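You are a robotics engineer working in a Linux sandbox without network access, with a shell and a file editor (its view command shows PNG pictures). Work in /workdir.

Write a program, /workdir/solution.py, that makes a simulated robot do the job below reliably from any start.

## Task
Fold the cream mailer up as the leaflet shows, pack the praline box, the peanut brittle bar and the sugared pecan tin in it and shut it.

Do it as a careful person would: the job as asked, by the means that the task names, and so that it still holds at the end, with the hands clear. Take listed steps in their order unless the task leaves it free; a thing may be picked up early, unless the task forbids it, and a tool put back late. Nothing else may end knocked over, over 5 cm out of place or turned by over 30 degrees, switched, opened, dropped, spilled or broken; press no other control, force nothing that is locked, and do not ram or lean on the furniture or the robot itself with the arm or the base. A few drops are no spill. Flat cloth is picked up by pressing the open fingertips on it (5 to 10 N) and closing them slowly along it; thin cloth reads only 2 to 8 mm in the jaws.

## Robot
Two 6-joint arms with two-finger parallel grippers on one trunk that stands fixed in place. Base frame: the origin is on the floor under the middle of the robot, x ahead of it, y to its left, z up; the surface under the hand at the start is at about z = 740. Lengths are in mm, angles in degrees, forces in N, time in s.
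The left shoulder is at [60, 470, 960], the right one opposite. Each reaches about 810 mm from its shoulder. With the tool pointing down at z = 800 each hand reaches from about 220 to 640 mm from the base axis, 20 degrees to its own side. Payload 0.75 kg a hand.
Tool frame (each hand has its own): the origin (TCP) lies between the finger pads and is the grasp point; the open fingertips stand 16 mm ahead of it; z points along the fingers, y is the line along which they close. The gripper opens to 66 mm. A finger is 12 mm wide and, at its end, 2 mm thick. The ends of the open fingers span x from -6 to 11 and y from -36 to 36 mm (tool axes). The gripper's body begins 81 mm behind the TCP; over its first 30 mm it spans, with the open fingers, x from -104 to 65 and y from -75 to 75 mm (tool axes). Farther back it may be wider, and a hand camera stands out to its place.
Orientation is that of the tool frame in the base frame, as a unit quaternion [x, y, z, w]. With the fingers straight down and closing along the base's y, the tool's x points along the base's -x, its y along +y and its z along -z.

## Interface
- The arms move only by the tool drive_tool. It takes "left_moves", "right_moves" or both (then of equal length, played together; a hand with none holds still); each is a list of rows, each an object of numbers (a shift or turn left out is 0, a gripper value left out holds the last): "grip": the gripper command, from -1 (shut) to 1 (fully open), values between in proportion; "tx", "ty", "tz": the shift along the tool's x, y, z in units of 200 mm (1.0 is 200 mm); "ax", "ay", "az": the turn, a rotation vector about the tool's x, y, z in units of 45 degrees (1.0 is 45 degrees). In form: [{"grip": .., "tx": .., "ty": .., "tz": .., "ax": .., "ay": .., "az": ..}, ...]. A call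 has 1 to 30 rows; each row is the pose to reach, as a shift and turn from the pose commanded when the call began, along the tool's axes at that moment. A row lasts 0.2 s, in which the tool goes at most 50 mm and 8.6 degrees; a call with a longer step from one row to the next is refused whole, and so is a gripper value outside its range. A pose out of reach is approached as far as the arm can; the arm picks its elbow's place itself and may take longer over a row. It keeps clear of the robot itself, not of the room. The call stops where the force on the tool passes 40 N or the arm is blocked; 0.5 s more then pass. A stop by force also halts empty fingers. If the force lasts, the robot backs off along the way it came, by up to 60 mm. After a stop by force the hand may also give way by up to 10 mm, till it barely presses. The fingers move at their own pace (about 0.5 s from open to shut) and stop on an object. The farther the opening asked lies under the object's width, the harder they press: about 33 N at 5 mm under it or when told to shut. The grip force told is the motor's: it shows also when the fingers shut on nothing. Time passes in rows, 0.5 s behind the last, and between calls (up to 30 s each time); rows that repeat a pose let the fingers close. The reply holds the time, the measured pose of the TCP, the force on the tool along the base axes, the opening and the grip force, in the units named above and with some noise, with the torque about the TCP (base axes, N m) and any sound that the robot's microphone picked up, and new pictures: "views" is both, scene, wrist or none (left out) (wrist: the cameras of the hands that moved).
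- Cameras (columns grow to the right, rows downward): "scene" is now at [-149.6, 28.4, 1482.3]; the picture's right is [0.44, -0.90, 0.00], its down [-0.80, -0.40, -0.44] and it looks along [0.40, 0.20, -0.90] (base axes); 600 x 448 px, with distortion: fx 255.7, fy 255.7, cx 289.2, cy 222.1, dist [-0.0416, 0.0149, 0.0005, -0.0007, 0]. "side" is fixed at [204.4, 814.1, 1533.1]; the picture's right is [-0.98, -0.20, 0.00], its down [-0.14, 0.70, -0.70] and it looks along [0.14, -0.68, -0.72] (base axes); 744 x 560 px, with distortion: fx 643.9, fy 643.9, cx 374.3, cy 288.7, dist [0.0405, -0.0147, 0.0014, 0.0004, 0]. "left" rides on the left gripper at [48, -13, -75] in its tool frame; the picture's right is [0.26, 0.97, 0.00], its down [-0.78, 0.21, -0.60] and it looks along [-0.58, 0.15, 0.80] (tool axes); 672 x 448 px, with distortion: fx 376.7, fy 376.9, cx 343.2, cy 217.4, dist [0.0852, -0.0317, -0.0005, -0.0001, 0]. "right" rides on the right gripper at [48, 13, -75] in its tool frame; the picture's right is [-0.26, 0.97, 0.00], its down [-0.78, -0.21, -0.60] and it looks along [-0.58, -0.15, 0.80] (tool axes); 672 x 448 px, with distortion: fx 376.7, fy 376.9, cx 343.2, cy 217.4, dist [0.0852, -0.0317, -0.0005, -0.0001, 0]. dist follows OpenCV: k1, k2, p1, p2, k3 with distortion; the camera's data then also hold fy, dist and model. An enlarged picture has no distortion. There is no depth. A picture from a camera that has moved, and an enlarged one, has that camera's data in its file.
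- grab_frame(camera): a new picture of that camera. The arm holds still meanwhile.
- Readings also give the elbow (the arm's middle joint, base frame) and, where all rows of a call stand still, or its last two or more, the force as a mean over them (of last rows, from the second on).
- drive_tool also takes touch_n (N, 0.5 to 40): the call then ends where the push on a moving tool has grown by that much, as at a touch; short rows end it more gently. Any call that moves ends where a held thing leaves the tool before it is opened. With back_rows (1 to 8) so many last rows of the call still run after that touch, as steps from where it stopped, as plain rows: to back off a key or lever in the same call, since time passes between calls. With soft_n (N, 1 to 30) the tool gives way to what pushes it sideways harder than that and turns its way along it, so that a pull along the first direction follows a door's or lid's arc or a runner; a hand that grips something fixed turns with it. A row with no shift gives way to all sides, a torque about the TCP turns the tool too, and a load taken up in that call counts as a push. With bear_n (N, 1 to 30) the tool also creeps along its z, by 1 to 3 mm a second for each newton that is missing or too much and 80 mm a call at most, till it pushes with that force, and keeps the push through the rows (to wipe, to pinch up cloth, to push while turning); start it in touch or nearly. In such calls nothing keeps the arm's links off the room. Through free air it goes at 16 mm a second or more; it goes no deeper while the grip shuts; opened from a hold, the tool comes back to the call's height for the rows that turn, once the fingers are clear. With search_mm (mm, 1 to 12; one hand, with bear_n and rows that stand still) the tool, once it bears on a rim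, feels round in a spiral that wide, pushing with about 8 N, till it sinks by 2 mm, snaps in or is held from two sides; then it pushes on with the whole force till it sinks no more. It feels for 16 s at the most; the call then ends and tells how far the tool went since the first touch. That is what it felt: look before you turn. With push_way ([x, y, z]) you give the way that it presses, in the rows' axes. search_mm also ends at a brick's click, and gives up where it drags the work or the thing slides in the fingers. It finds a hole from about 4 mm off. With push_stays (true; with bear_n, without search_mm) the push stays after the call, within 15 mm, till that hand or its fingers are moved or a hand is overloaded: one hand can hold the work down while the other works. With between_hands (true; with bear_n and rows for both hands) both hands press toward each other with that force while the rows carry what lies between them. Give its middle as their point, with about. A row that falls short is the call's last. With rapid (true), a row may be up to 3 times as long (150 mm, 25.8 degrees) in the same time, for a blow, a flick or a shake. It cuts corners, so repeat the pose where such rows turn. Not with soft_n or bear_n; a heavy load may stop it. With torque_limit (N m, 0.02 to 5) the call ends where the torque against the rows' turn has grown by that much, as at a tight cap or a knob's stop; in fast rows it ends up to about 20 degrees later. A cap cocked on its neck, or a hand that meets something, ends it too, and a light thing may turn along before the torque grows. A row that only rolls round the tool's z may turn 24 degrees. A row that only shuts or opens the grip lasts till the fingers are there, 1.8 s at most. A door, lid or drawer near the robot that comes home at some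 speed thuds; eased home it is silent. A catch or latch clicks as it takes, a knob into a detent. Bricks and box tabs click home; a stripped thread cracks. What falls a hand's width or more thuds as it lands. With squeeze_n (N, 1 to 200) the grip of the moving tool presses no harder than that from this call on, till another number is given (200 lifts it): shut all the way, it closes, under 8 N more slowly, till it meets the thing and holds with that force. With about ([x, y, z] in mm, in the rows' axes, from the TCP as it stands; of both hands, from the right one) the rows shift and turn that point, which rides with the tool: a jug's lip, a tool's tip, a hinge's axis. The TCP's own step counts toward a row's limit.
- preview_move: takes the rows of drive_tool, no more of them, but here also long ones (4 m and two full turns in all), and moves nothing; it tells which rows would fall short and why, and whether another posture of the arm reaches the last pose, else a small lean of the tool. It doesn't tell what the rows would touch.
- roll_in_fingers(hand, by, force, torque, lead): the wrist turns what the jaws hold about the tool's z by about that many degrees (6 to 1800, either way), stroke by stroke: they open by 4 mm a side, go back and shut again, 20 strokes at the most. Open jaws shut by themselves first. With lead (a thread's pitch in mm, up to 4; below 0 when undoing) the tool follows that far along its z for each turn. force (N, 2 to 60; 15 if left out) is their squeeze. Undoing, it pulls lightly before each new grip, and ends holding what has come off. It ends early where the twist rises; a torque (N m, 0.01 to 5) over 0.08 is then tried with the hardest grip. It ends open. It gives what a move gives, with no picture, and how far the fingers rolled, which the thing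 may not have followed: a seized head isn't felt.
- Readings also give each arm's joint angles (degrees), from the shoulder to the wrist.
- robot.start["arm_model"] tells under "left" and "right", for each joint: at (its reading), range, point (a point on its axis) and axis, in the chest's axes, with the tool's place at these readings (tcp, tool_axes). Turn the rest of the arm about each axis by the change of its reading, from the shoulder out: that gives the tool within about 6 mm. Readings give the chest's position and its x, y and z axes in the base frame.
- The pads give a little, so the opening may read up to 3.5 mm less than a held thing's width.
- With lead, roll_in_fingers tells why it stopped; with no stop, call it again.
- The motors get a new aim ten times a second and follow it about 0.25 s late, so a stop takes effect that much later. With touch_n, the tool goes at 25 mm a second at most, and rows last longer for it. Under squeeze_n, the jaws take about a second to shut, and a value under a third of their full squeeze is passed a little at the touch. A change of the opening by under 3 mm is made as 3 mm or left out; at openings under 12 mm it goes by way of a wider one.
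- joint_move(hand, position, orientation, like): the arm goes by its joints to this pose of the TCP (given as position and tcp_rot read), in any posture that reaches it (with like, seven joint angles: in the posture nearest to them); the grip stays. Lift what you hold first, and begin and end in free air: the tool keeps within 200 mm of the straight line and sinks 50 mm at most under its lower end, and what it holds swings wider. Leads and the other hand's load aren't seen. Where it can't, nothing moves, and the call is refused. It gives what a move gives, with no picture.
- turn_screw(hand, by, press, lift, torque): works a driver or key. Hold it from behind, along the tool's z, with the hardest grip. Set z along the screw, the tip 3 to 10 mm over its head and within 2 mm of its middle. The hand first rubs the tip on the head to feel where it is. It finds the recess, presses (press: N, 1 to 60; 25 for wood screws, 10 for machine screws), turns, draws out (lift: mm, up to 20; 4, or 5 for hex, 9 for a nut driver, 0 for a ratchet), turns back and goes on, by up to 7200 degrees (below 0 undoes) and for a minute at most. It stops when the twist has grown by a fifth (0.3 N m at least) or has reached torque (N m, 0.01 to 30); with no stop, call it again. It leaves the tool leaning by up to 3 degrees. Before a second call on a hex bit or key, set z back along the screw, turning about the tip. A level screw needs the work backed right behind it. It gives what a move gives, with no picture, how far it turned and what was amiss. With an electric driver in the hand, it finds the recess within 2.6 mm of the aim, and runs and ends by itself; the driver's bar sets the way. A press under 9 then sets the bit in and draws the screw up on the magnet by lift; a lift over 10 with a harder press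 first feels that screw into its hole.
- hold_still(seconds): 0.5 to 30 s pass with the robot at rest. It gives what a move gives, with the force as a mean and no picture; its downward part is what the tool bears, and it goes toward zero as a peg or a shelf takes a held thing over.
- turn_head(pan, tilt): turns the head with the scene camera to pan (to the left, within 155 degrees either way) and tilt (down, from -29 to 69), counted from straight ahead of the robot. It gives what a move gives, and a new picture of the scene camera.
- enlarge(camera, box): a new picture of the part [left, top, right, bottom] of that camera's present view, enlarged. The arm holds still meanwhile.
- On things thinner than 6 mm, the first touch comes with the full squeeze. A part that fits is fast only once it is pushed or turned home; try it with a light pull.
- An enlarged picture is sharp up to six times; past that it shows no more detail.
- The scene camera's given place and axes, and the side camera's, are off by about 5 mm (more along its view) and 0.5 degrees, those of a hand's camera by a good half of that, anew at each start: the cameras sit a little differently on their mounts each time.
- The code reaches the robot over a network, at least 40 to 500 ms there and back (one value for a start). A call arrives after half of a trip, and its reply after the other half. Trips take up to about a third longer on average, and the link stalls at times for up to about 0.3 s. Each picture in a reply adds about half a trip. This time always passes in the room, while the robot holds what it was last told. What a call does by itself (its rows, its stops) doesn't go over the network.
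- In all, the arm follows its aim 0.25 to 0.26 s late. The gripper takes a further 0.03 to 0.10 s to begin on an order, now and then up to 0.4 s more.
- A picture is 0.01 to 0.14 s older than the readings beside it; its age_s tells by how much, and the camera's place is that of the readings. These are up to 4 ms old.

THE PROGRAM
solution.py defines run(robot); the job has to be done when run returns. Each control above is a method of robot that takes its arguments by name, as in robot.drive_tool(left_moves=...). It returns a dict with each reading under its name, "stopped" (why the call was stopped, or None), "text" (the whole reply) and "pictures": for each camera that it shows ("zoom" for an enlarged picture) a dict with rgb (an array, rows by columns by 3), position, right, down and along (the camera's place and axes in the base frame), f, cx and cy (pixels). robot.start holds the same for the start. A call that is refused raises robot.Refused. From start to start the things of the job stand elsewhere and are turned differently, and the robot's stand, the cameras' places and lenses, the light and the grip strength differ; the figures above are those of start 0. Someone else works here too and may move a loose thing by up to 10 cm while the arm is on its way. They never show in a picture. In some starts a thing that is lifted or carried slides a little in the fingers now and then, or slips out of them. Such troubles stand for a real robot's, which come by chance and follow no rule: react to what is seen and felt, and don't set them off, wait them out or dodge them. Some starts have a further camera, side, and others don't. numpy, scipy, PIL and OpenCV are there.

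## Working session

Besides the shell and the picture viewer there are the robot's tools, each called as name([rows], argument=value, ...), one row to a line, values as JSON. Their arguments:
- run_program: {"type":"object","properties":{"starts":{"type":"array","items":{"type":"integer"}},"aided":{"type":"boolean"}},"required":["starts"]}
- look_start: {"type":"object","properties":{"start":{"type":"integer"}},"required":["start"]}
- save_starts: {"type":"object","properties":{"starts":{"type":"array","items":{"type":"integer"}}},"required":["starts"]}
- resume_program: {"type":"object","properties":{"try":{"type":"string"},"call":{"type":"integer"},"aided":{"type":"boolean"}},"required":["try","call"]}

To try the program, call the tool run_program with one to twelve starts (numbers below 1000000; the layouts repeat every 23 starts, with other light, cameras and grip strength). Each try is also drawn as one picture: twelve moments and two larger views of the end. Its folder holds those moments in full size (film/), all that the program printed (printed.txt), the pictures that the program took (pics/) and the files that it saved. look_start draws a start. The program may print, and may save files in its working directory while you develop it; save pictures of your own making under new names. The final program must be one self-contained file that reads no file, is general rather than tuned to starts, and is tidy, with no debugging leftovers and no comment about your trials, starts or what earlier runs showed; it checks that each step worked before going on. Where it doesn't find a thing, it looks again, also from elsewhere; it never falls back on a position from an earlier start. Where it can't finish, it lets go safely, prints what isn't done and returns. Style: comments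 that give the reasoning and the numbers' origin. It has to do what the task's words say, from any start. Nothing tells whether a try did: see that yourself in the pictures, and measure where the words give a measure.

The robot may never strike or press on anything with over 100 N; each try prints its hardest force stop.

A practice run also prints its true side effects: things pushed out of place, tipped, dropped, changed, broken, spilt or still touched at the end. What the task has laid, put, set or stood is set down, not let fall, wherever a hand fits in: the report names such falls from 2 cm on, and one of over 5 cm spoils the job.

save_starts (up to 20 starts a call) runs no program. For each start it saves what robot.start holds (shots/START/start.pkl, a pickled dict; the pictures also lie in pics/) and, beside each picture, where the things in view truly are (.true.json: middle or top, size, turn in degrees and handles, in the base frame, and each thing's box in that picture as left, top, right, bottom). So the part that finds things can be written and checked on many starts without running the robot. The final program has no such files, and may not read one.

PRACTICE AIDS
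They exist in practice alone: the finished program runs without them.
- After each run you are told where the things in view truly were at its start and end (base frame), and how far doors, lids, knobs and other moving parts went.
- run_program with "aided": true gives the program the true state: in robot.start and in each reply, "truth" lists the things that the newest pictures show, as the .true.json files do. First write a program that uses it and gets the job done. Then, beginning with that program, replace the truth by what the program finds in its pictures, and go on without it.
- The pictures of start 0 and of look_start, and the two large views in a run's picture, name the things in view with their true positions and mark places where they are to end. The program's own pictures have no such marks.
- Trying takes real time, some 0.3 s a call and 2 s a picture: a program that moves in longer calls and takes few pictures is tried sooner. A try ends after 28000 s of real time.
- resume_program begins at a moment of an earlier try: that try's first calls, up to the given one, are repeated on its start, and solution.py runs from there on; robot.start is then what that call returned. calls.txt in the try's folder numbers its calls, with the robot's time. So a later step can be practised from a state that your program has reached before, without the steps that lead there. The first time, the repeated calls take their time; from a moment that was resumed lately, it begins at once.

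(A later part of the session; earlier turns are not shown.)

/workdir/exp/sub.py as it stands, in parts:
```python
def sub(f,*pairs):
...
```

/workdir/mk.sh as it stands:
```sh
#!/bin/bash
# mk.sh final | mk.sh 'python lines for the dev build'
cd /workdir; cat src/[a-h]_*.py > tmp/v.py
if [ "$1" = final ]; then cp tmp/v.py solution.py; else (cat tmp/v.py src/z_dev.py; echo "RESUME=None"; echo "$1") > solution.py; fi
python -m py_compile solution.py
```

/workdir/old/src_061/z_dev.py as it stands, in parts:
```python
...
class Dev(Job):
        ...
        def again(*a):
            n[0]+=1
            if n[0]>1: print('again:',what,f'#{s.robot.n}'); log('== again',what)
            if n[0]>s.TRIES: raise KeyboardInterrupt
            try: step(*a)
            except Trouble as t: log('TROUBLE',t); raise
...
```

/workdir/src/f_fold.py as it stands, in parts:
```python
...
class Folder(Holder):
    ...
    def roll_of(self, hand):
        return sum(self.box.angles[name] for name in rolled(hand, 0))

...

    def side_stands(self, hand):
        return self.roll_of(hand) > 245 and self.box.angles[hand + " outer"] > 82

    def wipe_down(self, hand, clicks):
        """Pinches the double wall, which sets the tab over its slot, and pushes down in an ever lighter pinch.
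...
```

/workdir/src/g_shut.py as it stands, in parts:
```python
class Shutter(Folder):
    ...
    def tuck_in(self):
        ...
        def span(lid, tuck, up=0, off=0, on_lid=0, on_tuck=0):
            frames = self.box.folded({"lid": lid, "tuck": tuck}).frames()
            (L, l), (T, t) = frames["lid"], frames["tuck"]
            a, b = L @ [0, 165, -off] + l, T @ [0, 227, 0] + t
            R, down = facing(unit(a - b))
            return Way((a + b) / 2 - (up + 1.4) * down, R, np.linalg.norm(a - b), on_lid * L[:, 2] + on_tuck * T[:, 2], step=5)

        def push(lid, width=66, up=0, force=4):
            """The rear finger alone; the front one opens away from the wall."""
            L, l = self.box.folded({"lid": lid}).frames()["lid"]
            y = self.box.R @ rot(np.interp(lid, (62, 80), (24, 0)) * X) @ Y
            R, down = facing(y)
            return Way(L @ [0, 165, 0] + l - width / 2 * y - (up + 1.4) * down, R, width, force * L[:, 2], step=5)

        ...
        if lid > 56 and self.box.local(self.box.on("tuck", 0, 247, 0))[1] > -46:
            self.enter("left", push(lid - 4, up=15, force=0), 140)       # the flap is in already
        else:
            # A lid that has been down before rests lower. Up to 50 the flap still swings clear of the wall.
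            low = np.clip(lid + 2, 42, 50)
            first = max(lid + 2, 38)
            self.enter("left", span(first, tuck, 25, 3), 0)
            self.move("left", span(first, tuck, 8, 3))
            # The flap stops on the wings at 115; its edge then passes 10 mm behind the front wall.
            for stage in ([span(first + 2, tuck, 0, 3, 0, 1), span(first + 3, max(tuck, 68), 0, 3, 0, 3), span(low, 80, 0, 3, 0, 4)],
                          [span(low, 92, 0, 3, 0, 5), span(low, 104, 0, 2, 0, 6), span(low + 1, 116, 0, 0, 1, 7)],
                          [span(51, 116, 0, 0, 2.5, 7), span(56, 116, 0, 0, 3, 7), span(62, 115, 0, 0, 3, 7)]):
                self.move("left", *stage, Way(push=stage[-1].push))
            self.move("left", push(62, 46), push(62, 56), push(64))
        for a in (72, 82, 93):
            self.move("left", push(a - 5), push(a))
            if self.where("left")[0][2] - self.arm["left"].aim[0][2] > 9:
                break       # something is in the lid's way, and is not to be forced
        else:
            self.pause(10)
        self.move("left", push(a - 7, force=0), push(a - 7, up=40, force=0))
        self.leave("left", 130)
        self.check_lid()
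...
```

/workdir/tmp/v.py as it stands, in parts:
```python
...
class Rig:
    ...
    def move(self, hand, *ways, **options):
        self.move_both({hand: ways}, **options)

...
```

```bash
cd /workdir && sed -n 1,343p src/a_motion.py
```

```text
"""Folds the cream mailer as its leaflet shows, packs the three sweets in it and shuts it.

The flat blank is the target on which cameras and arms are calibrated. It is then slid to where
both hands reach it, and folded in the leaflet's order: front and back wall, ears, side walls
rolled over and locked, sweets in, wings and tuck flap, lid. One hand holds while the other works.
After each step a model of the hinged panels is fitted to a new picture; that tells whether the
step worked, and where the next one has to act. Lengths are in mm, angles in degrees, forces in N.
"""
import re
from collections import namedtuple
from contextlib import suppress

import cv2
import numpy as np
from scipy.optimize import least_squares
from scipy.spatial.transform import Rotation

HANDS = ("left", "right")
# +1 for the right arm; also the side of the mailer (its x) that the hand works on.
SIDE = {"left": -1, "right": 1}
OTHER = {"left": "right", "right": "left"}
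X, Y, Z = np.eye(3)


class Trouble(Exception):
    """A step did not work out."""


# ------------------------------------------------------------------ geometry

def unit(v):
    v = np.asarray(v, float)
    return v / np.linalg.norm(v)


def sin(a):
    return np.sin(np.radians(a))


def cos(a):
    return np.cos(np.radians(a))


def wrap(a, period=360):
    return (a + period / 2) % period - period / 2


def bearing(v):
    return np.degrees(np.arctan2(v[1], v[0]))


def rot(v):
    return cv2.Rodrigues(np.radians(np.asarray(v, float)))[0]


def rotvec(R):
    return Rotation.from_matrix(R).as_rotvec(degrees=True)


def rot_z(a):
    c, s = cos(a), sin(a)
    return np.array([[c, -s, 0], [s, c, 0], [0, 0, 1]])


def rot_y(a):
    c, s = cos(a), sin(a)
    return np.array([[c, 0, s], [0, 1, 0], [-s, 0, c]])


def axes(z, y, camera=None):
    """The tool's axes with the fingers along z, closing as nearly along y as they can.

    Of the two ways to do so, that with the hand camera toward `camera` is taken.
    """
    z = unit(z)
    y = unit(y - z * np.dot(y, z))
    if camera is not None and np.cross(y, z) @ camera < 0:
        y = -y
    return np.c_[np.cross(y, z), y, z]


# ------------------------------------------------------------------ the arms

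TIP = np.array([4.0, 0.0, 15.0])        # middle of the fingertips' ends, from the TCP
UPPER_ARM = np.array([59.55, 0.0, 300.0])   # links as arm_model gives them
FOREARM = 300.0
HAND = TIP + [0, 0, 199.74]
JOINT_LOW = np.array([-170, -100, 22, -174, 8, -172])
JOINT_HIGH = np.array([170, 69.3, 172, 174, 123, 172])
# Degrees by which each joint gives way to 1 N m of push and of the arm's own weight,
# from readings against commands.
GIVE = np.array([0.38, 0.22, 0.25, 0.9, 0.45, 2.3])
SAG = np.array([0.25, 0.15, 0.165, 0.9, 0.55, 0.5])


def block(x, y, z):
    return np.stack(np.meshgrid(np.linspace(*x, 3), np.linspace(*y, 7), np.linspace(*z, 3)), -1).reshape(-1, 3)


# The gripper's rail, its camera and the bracket opposite, and the open fingers; from the fingertips.
HAND_BODY = np.vstack([block((-23, 15), (-75, 75), (-121, -94)), block((34, 61), (-25, 25), (-112, -87)),
                       block((-116, -41), (-22, 22), (-155, -115))])
FINGERS = np.vstack([block((-6, 6), (-35, 35), (-6, 0)), block((-20, 15), (-52, 52), (-70, -35))])


def shoulder(hand):
    return np.array([60.0, -470.0 * SIDE[hand], 960.0])


def chain(hand, q):
    """Fingertip point, tool axes, and a point on and the direction of each joint's axis."""
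    m = SIDE[hand]
    waist = rot_z(m * q[0])
    fore = waist @ rot_y(q[1] + q[2])
    rolled = fore @ rot_z(m * q[3])
    R = rolled @ rot_y(q[4]) @ rot_z(m * q[5])
    root = shoulder(hand)
    elbow = root + waist @ rot_y(q[1]) @ UPPER_ARM
    wrist = elbow + FOREARM * fore[:, 2]
    points = np.array([root, root, elbow, wrist, wrist, wrist])
    ways = np.array([m * Z, waist[:, 1], waist[:, 1], m * fore[:, 2], rolled[:, 1], m * R[:, 2]])
    return wrist + R @ HAND, R, points, ways


def forward(hand, q):
    return chain(hand, q)[:2]


def inverse(hand, p, R):
    """Joint angles for a fingertip pose, elbow up and wrist bent forward."""
    m = SIDE[hand]
    w = p - R @ HAND - shoulder(hand)
    upper = np.linalg.norm(UPPER_ARM)
    crank = np.arctan2(UPPER_ARM[0], UPPER_ARM[2])
    bend = np.arccos(np.clip((w @ w - upper ** 2 - FOREARM ** 2) / (2 * upper * FOREARM), -1, 1))
    lean = (np.arctan2(np.hypot(w[0], w[1]), w[2])
            - np.arctan2(FOREARM * np.sin(bend), upper + FOREARM * np.cos(bend)))
    yaw = np.arctan2(w[1], w[0])
    W = (rot_z(np.degrees(yaw)) @ rot_y(np.degrees(lean + bend))).T @ R
    return np.degrees([m * yaw, lean - crank, bend + crank, m * np.arctan2(W[1, 2], W[0, 2]),
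                       np.arccos(np.clip(W[2, 2], -1, 1)), m * np.arctan2(W[2, 1], -W[2, 0])])


def joint_room(q):
    """Degrees left to the nearest joint limit (a stretched elbow is one); below 0 out of reach."""
    return min((q - JOINT_LOW).min(), (JOINT_HIGH - q).min())


def joint_loads(hand, q, push):
    """Torques (N m) of the arm's weight, and those needed to push with the fingertips."""
    p, R, points, ways = chain(hand, q)
    root, elbow, wrist = points[1:4]
    weight = np.zeros(6)
    # Masses (kg) and their places are fitted to the sag that the readings show.
    for joints, mass, at in ((2, 0.8, root + 0.62 * (elbow - root)),
                             (3, 0.9, elbow + 0.63 * (wrist - elbow)),
                             (6, 0.75, wrist + R @ [-15, 0, 70])):
        weight[:joints] += (np.cross(at - points, -9.81e-3 * mass * Z) * ways).sum(1)[:joints]
    return weight, (np.cross(p - points, push) * ways).sum(1) / 1000


class Way:
    """A point on a hand's way. What is left out stays as it was, but for push (N), which ends.

    step is the length of a row; on a loose way the hand's roll may lag where its joint ends.
    """

    def __init__(self, p=None, R=None, width=None, push=(0, 0, 0), step=24, loose=False):
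        self.loose = loose
        self.p = None if p is None else np.array(p, float)
        self.R, self.width, self.step = R, width, step
        self.push = np.array(push, float)


class Arm:
    """Turns true fingertip poses into the commands that bring the soft arm there."""

    def __init__(self, hand, reading):
        self.hand = hand
        self.zero = np.zeros(6)             # true joint angles minus those read
        self.shift = np.zeros(3)            # what is then still missing to the true fingertips
        self.width = reading[hand + "_width"]
        self.restart(reading)

    def read(self, reading):
        R = Rotation.from_quat(reading[self.hand + "_tcp_rot"]).as_matrix()
        return reading[self.hand + "_position"] + R @ TIP, R

    def true(self, reading):
        return self.pose(inverse(self.hand, *self.read(reading)))

    def pose(self, q):
        p, R = forward(self.hand, q + self.zero)
        return p + self.shift, R

    def joints(self, p, R, like=None, loose=False):
        """With `like`, the last joint stays on that posture's side of its stop, and short of it."""
        q = inverse(self.hand, p - self.shift, R) - self.zero
        roll = wrap(q[5]) if like is None else like[5] + wrap(q[5] - like[5])
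        q[5] = np.clip(roll, JOINT_LOW[5] + 0.5, JOINT_HIGH[5] - 0.5)
        if abs(q[5] - roll) > 16 and not loose:
            q[5] = roll
        return q

    def restart(self, reading):
        """A stop drops the commanded pose; the new one is that under which the arm rests where it is."""
        self.q = inverse(self.hand, *self.read(reading))
        self.lead, self.push = np.zeros(6), np.zeros(3)
        self.sent = self.command(self.q, self.lead, self.push)

    @property
    def aim(self):
        return self.pose(self.q)

    def command(self, q, lead, push):
        """The pose to ask for: ahead by the sag, by the friction and by what the push needs."""
        weight, pushing = joint_loads(self.hand, q, push)
        friction = np.array([0.27, 0.25, 0.3, 0.1, 0.06, 0.3]) + [0, 0.06, 0.07, 0, 0, 0] * abs(weight)
        return forward(self.hand, q + GIVE * pushing - SAG * weight + friction * lead)

    def plan(self, ways):
        """One state for each row: joints, friction lead, push, opening and the pose to ask for."""
        (p, R), q, lead, push, width = self.aim, self.q, self.lead, self.push, self.width
        rows = []
        for way in ways:
            shift = np.zeros(3) if way.p is None else way.p - p
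            turn = np.zeros(3) if way.R is None else rotvec(R.T @ way.R)
            width = width if way.width is None else way.width
            n = int(max(np.linalg.norm(shift) / way.step, np.linalg.norm(turn) / 5.5,
                        np.linalg.norm(way.push - push) / 6) - 1e-3) + 1
            times = np.arange(1, n + 1.0)
            if np.linalg.norm(shift) > 13 * n:
                # From speed the soft joints overshoot by millimetres and stick there: ease off.
                times = np.r_[times[:-1], n - 0.4, n - 0.12, n]
            for t in times / n:
                new = self.joints(p + t * shift, R @ rot(t * turn), q, way.loose)
                if joint_room(new) < min(0, joint_room(q)) or abs(new - q).max() > 45:
                    raise Trouble(f"the {self.hand} arm does not reach {np.round(p + t * shift)}, joints {np.round(new)}")
                now = push + t * (way.push - push)
                # A joint that turns back by 0.2 degrees is led through its friction band;
                # at rest against something the friction fades.
                resting = way.p is None and way.R is None and now.any()
                lead, q = np.clip(lead + (new - q) / 0.1, -1, 1) * (not resting), new
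                rows.append((q, lead, now, width, self.command(q, lead, now)))
            p, R, push = p + shift, R @ rot(turn), way.push
        return rows

    def paced(self, states):
        """The states, with more between them where a step would pass a row's limits."""
        rows, (p, R) = [], self.sent
        for *state, (end, facing) in states:
            turn = rotvec(R.T @ facing)
            parts = int(max(np.linalg.norm(end - facing @ TIP - p + R @ TIP) / 45, np.linalg.norm(turn) / 8)) + 1
            rows += [(*state, (p + u * (end - p), R @ rot(u * turn))) for u in np.arange(1, parts + 1) / parts]
            p, R = end, facing
        return rows

    def reaches(self, *ways):
        try:
            return bool(self.plan(ways))
        except Trouble:
            return False

    def as_row(self, state):
        (p0, R0), (p, R) = self.sent, state[4]
        shift = R0.T @ (p - R @ TIP - p0 + R0 @ TIP) / 200
        values = [*shift, *rotvec(R0.T @ R) / 45, np.clip(state[3] / 33 - 1, -1, 1)]
        return dict(zip(("tx", "ty", "tz", "ax", "ay", "az", "grip"), map(float, values)))


class Rig:
    """Both arms and the newest reading."""

    def __init__(self, robot):
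        self.robot = robot
        self.reading = robot.start
        self.clicks = 0
        self.carried = None
        self.arm = {hand: Arm(hand, robot.start) for hand in HANDS}

    def call(self, name, **arguments):
        try:
            reply = getattr(self.robot, name)(**arguments)
        except self.robot.Refused as why:
            raise Trouble(f"{name} was refused: {why}")
        self.clicks += bool(re.search(r"heard:.*click", reply["text"]))
        # A reply that is only a picture has no readings; the last ones then stand.
        self.reading = {**self.reading, **reply}
        return self.reading

    def where(self, hand):
        return self.arm[hand].true(self.reading)

    def bodies(self, hand):
        """Points whose hulls hold the hand and the forearm."""
        p, R = self.where(hand)
        elbow, wrist = chain(hand, inverse(hand, p, R))[2][2:4]
        cube = block((-45, 45), (-45, 45), (-45, 45))
        return np.vstack([np.vstack([HAND_BODY, FINGERS]) @ R.T + p, wrist + cube]), np.vstack([wrist + cube, elbow + cube])

    def jump(self, hand, p, R, like=None):
        """By the joints, through free air. It also makes the commanded pose known again."""
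        arm = self.arm[hand]
        q = arm.joints(np.asarray(p, float), R, like, True)
        lead = np.clip((q - inverse(hand, *arm.read(self.reading))) / 0.5, -1, 1)
        p, R = arm.command(q, lead, np.zeros(3))
        stop = self.call("joint_move", hand=hand, position=(p - R @ TIP).tolist(),
                         orientation=Rotation.from_matrix(R).as_quat().tolist(),
                         like=np.insert(q, 2, 0).tolist())["stopped"]
        if stop:
            arm.restart(self.reading)
            raise Trouble("the arm was stopped: " + stop)
        arm.q, arm.lead, arm.push, arm.sent = q, lead, np.zeros(3), (p, R)

    def move(self, hand, *ways, **options):
        self.move_both({hand: ways}, **options)

    def move_both(self, ways, **options):
        plans = {hand: self.arm[hand].plan(way) for hand, way in ways.items()}
        for _ in range(12):
            plans = {hand: self.arm[hand].paced(plan) for hand, plan in plans.items()}
            count = max(map(len, plans.values()))
            plans = {hand: plan + plan[-1:] * (count - len(plan)) for hand, plan in plans.items()}
            rows = {hand + "_moves": list(map(self.arm[hand].as_row, plan[:30])) for hand, plan in plans.items()}
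            # A row that falls short would end the call without a word.
            verdict = self.call("preview_move", **rows)["text"]
            if "fall short" in verdict:
                raise Trouble(verdict)
            stop = self.call("drive_tool", **rows, **options)["stopped"]
            row = re.search(r"row (\d+)", stop or "")
            done = min(int(row[1]) if row else 30, count)
            for hand, plan in plans.items():
                arm = self.arm[hand]
                arm.q, arm.lead, arm.push, arm.width, arm.sent = plan[done - 1]
                if stop:
                    arm.restart(self.reading)
            # Card that yields between the fingers is reported as lost; the way then goes on.
            if stop and (self.carried or "left the tool" not in stop):
                raise Trouble("the arm was " + stop)
            if done == count and not stop:
                return
            plans = {hand: plan[min(done, count - 1):] for hand, plan in plans.items()}
        raise Trouble("the arm is stopped again and again")
```

```bash
cd /workdir && cat > solution.py <<'E'
import numpy as np
def run(robot):
    def show(r):
        print(round(r.get('t',0)),{t['name'][13:]:round(t['now'],2) for t in r.get('truth',[]) if 'now' in t and any(k in t['name'] for k in('lid','tuck','back wall','front wall'))})
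    for i in range(5):
        for cam in ('scene','left','right','side'):
            try: show(robot.grab_frame(camera=cam))
            except robot.Refused as e: pass
        if i<4: robot.hold_still(seconds=30)
    robot.enlarge(camera='scene',box=[250,150,450,300])
E
tail -n 3 runs/075_start120/calls.txt | cut -c1-200
```

```text
837 1336.9 s grab_frame
838 1338.7 s joint_move
839 1339.0 s enlarge
```

resume_program(try="075_start120", call=839, aided=true)

```text
start 120: the program ran to its end; ended at 1469 s after 25 calls; force stops 0; side effects: none; picture: runs/076_start120/film.png
truly, at the start (base frame, mm): cream mailer middle [356.0, 12.0, 741.0], turned -109.0 degrees; praline box middle [561.0, 233.0, 748.0], turned 77.0 degrees; cream mailer inside top [360.0, 10.0, 743.0], turned -109.0 degrees; peanut brittle bar middle [530.0, -249.0, 748.0], turned 124.0 degrees; sugared pecan tin middle [449.0, -355.0, 748.0], turned 42.0 degrees; cream mailer left front ear middle [321.0, 138.0, 741.0], turned to -0.0 degrees (shut 90.0, open 0.0); cream mailer left outer wall middle [396.0, 130.0, 741.0], turned to -0.0 degrees (shut 90.0, open 0.0); cream mailer front wall middle [285.0, 36.0, 741.0], turned to 0.0 degrees (shut 90.0, open 0.0); cream mailer left wall top middle [407.0, 163.0, 741.0], turned to -0.0 degrees (shut 90.0, open 0.0); cream mailer left back ear middle [461.0, 91.0, 741.0], turned to 0.0 degrees (shut 90.0, open 0.0); cream mailer back wall middle [428.0, -13.0, 741.0], turned to -0.0 degrees (shut 90.0, open 0.0); cream mailer left inner wall middle [418.0, 195.0, 741.0], turned to -0.0 degrees (shut 90.0, open 0.0); cream mailer right inner wall middle [295.0, -172.0, 741.0], turned to -0.0 degrees (shut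 90.0, open 0.0); cream mailer right back ear middle [392.0, -115.0, 741.0], turned to 0.0 degrees (shut 90.0, open 0.0); cream mailer right wall top middle [305.0, -140.0, 741.0], turned to -0.0 degrees (shut 90.0, open 0.0); cream mailer right front ear middle [252.0, -68.0, 741.0], turned to -0.0 degrees (shut 90.0, open 0.0)
truly, at the end (base frame, mm): cream mailer middle [375.0, 1.0, 741.0], turned -90.0 degrees; cream mailer right wall top middle [375.0, -89.0, 805.0], turned to 89.4 degrees (shut 90.0, open 0.0); cream mailer left wall top middle [375.0, 91.0, 805.0], turned to 88.4 degrees (shut 90.0, open 0.0); cream mailer right outer wall middle [375.0, -93.0, 773.0], turned to 89.6 degrees (shut 90.0, open 0.0); cream mailer right inner wall middle [375.0, -86.0, 774.0], turned to 89.9 degrees (shut 90.0, open 0.0)
truly, parts that move: cream mailer left front ear turns from 90 (shut) to 0 (open) degrees: -0 at the start, -11.9 to 141.5 on the way, 89.3 at the end; cream mailer left outer wall turns from 90 (shut) to 0 (open) degrees: -0 at the start, -0 to 90.4 on the way, 89.6 at the end; cream mailer front wall turns from 90 (shut) to 0 (open) degrees: 0 at the start, 0 to 140.6 on the way, 89.3 at the end; cream mailer left wall top turns from 90 (shut) to 0 (open) degrees: -0 at the start, -0.1 to 92.9 on the way, 88.4 at the end; cream mailer left back ear turns from 90 (shut) to 0 (open) degrees: 0 at the start, -8.5 to 137.3 on the way, 89.3 at the end; cream mailer back wall turns from 90 (shut) to 0 (open) degrees: -0 at the start, -0 to 140.4 on the way, 91.1 at the end; cream mailer left inner wall turns from 90 (shut) to 0 (open) degrees: -0 at the start, -0.1 to 110.2 on the way, 90.9 at the end; cream mailer right inner wall turns from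 90 (shut) to 0 (open) degrees: -0 at the start, -0 to 110.9 on the way, 89.9 at the end
0 {}
0 {}
0 {}
0 {}
0 {}
0 {}
0 {}
0 {}
0 {}
0 {}
0 {}
0 {}
0 {}
0 {}
0 {}
0 {}
0 {}
0 {}
0 {}
0 {}
```

```bash
cd /workdir && ls runs/076_start120/pics/*.png | tr '\n' ' '; python - <<'E'
import cv2,glob,numpy as np
fs=sorted(glob.glob('/workdir/runs/076_start120/pics/*_side.png'))
print(len(fs))
a,b=cv2.imread(fs[0]),cv2.imread(fs[-1])
cv2.imwrite('/workdir/tmp/a.png',np.hstack([cv2.resize(i[200:400,250:550],None,fx=2,fy=2,interpolation=cv2.INTER_CUBIC) for i in(a,b)]))
E
```

```text
runs/076_start120/pics/902_zoom.png runs/076_start120/pics/903_scene.png runs/076_start120/pics/904_left.png runs/076_start120/pics/905_right.png runs/076_start120/pics/906_side.png runs/076_start120/pics/908_scene.png runs/076_start120/pics/909_left.png runs/076_start120/pics/910_right.png runs/076_start120/pics/911_side.png runs/076_start120/pics/913_scene.png runs/076_start120/pics/914_left.png runs/076_start120/pics/915_right.png runs/076_start120/pics/916_side.png runs/076_start120/pics/918_scene.png runs/076_start120/pics/919_left.png runs/076_start120/pics/920_right.png runs/076_start120/pics/921_side.png runs/076_start120/pics/923_scene.png runs/076_start120/pics/924_left.png runs/076_start120/pics/925_right.png runs/076_start120/pics/926_side.png runs/076_start120/pics/927_zoom.png 5
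```

View /workdir/tmp/a.png

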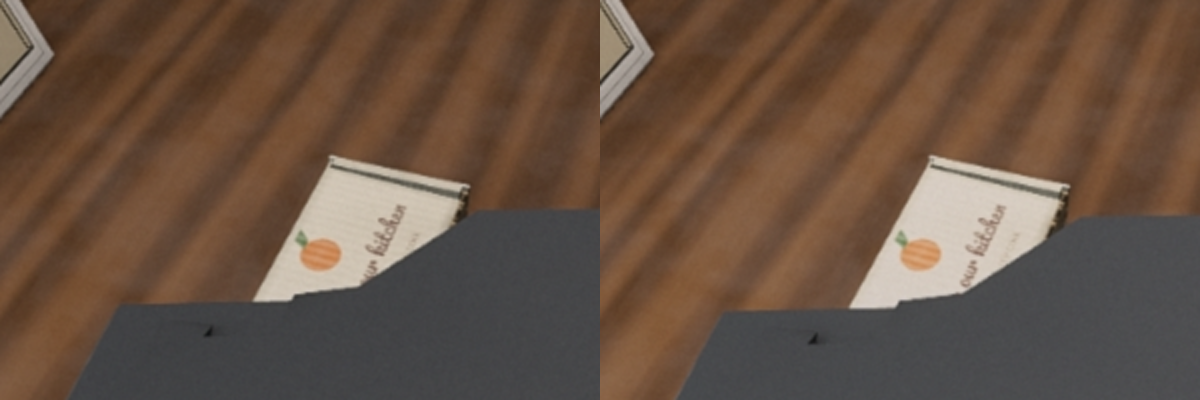

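```bash
cd /workdir && python - <<'E'
import sys; sys.path.insert(0,'exp')
from sub import sub
sub('f_fold.py',('''    def side_stands(self, hand):
        return self.roll_of(hand) > 245 and self.box.angles[hand + " outer"] > 82
''','''    def side_stands(self, hand):
        """Only its inner wall can keep the outer one upright. The inner one, card on card, is seen to 35 degrees only."""
        return self.roll_of(hand) > 225 and self.box.angles[hand + " outer"] > 82
'''))
sub('g_shut.py',('''        def push(lid, width=66, up=0, force=4):''','''        def push(lid, width=66, up=0, force=4.5):'''),
('''            # The flap stops on the wings at 115; its edge then passes 10 mm behind the front wall.''',
 '''            # Bent to 116, nearly onto the wings, the flap's edge passes 10 mm behind the front wall.'''),
('''[span(51, 116, 0, 0, 2.5, 7), span(56, 116, 0, 0, 3, 7), span(62, 115, 0, 0, 3, 7)]):''',
 '''[span(51, 116, 0, 0, 2.5, 7), span(56, 116, 0, 0, 3.5, 7), span(63, 114, 0, 0, 4.5, 6.5)]):'''),
('''            self.move("left", push(62, 46), push(62, 56), push(64))
        for a in (72, 82, 93):''','''            # The rear finger takes over the whole spring of lid and flap. Under 52 the flap would slip out again.
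            self.move("left", push(63, 46, force=6.5), push(64, 56, force=7), push(66, force=7))
        for a in (75, 84, 93):'''))
E
./mk.sh 'Dev.TRIES=4
RESUME=("075_start120",767)'; sed -n 1,30p exp/sub.py
```

```text
def sub(f,*pairs):
    f='/workdir/src/'+f; s=open(f).read()
    for a,b in pairs:
        if isinstance(a,tuple):
            i=s.index(a[0]); j=s.index(a[1],i) if a[1] else len(s); s=s[:i]+b+s[j:]
        else:
            assert a in s,a; s=s.replace(a,b)
    open(f,'w').write(s)
```

resume_program(try="075_start120", call=767, aided=true)

```text
start 120: the program ran to its end; ended at 1288 s after 34 calls; force stops 0; side effects: none; picture: runs/077_start120/film.png
truly, at the start (base frame, mm): cream mailer middle [356.0, 12.0, 741.0], turned -109.0 degrees; praline box middle [561.0, 233.0, 748.0], turned 77.0 degrees; cream mailer inside top [360.0, 10.0, 743.0], turned -109.0 degrees; peanut brittle bar middle [530.0, -249.0, 748.0], turned 124.0 degrees; sugared pecan tin middle [449.0, -355.0, 748.0], turned 42.0 degrees; cream mailer left front ear middle [321.0, 138.0, 741.0], turned to -0.0 degrees (shut 90.0, open 0.0); cream mailer left outer wall middle [396.0, 130.0, 741.0], turned to -0.0 degrees (shut 90.0, open 0.0); cream mailer front wall middle [285.0, 36.0, 741.0], turned to 0.0 degrees (shut 90.0, open 0.0); cream mailer left wall top middle [407.0, 163.0, 741.0], turned to -0.0 degrees (shut 90.0, open 0.0); cream mailer left back ear middle [461.0, 91.0, 741.0], turned to 0.0 degrees (shut 90.0, open 0.0); cream mailer back wall middle [428.0, -13.0, 741.0], turned to -0.0 degrees (shut 90.0, open 0.0); cream mailer left inner wall middle [418.0, 195.0, 741.0], turned to -0.0 degrees (shut 90.0,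 open 0.0); cream mailer right inner wall middle [295.0, -172.0, 741.0], turned to -0.0 degrees (shut 90.0, open 0.0); cream mailer right back ear middle [392.0, -115.0, 741.0], turned to 0.0 degrees (shut 90.0, open 0.0); cream mailer right wall top middle [305.0, -140.0, 741.0], turned to -0.0 degrees (shut 90.0, open 0.0); cream mailer right front ear middle [252.0, -68.0, 741.0], turned to -0.0 degrees (shut 90.0, open 0.0)
truly, at the end (base frame, mm): cream mailer middle [376.0, 1.0, 741.0], turned -90.0 degrees; praline box middle [388.0, 0.0, 751.0], turned 90.0 degrees; cream mailer inside top [380.0, 1.0, 743.0], turned -90.0 degrees; peanut brittle bar middle [382.0, 5.0, 767.0], turned -90.0 degrees; sugared pecan tin middle [382.0, 2.0, 783.0], turned 116.0 degrees; cream mailer right wall top middle [376.0, -89.0, 805.0], turned to 89.4 degrees (shut 90.0, open 0.0); cream mailer left wall top middle [376.0, 91.0, 805.0], turned to 88.4 degrees (shut 90.0, open 0.0); cream mailer right front ear middle [351.0, -89.0, 772.0], turned to 89.3 degrees (shut 90.0, open 0.0); cream mailer right outer wall middle [376.0, -93.0, 773.0], turned to 89.6 degrees (shut 90.0, open 0.0); cream mailer right inner wall middle [376.0, -85.0, 774.0], turned to 89.9 degrees (shut 90.0, open 0.0); cream mailer left front ear middle [351.0, 91.0, 772.0], turned to 89.3 degrees (shut 90.0, open 0.0)
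truly, parts that move: cream mailer left front ear turns from 90 (shut) to 0 (open) degrees: -0 at the start, -11.9 to 141.5 on the way, 89.3 at the end; cream mailer left outer wall turns from 90 (shut) to 0 (open) degrees: -0 at the start, -0 to 90.4 on the way, 89.6 at the end; cream mailer front wall turns from 90 (shut) to 0 (open) degrees: 0 at the start, 0 to 140.6 on the way, 89.3 at the end; cream mailer left wall top turns from 90 (shut) to 0 (open) degrees: -0 at the start, -0.1 to 92.9 on the way, 88.4 at the end; cream mailer left back ear turns from 90 (shut) to 0 (open) degrees: 0 at the start, -8.5 to 137.3 on the way, 89.3 at the end; cream mailer back wall turns from 90 (shut) to 0 (open) degrees: -0 at the start, -0 to 140.4 on the way, 91 at the end; cream mailer left inner wall turns from 90 (shut) to 0 (open) degrees: -0 at the start, -0.1 to 110.2 on the way, 90.9 at the end; cream mailer right inner wall turns from 90 (shut) to 0 (open) degrees: -0 at the start, -0 to 110.9 on the way, 89.9 at the end
The mailer is folded, packed and shut.
```

```bash
cd /workdir && cut -c1-200 runs/077_start120/log.txt
```

```text
RESUMED 075_start120 767
== #767 t1236 shut the lid
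  #768 joint  mailer[377  1  2 -90  0] box[389  0 11 90  0] bar[382  5 27 -90  0] tin[383  2 43 116  0] rT=89 rW=94 rfe=89 ro=90 ri=90 rbe=89 D=34 f=90 K=54 b=91 lW=94
  #772 tuck_in L -0,-14,131 e-0,-0,0 w59 | lT=88
  #774 tuck_in L 0,-19,108 e0,-2,-4 w52 | K=82 D=44
  #776 tuck_in L -0,-10,102 e-0,1,0 w36 | K=120 D=47 b=89
  #778 tuck_in L -1,-20,80 e-1,1,-0 w36 | D=62
  #780 tuck_in L -2,-37,79 e-2,4,-1 w66 | K=108
  #782 tuck_in L -2,-42,76 e-2,3,-2 w66 | K=103 D=74
  #784 tuck_in L -3,-44,71 e-3,3,-3 w66 | K=95 D=84
  #786 tuck_in L -2,-44,64 e-2,3,-0 w66 | D=92 K=88
  #789 tuck_in L -1,-44,111 e-1,3,-0 w66 |
  #791 leave L -229,-44,130 e1,1,0 w66 | b=91
  #795 joint  lfe=89 lo=90
  #796 joint  li=91 lbe=89
  #798 check_lid L -195,-39,194 e1,-0,0 w66 |
  #801 SEE q0.94 [368.8  -2.9] -90.4 D94 K72 ERR [-1.1  0.4] 0.1 K-16 rW+9 (1s)
END t1288 real 88
```

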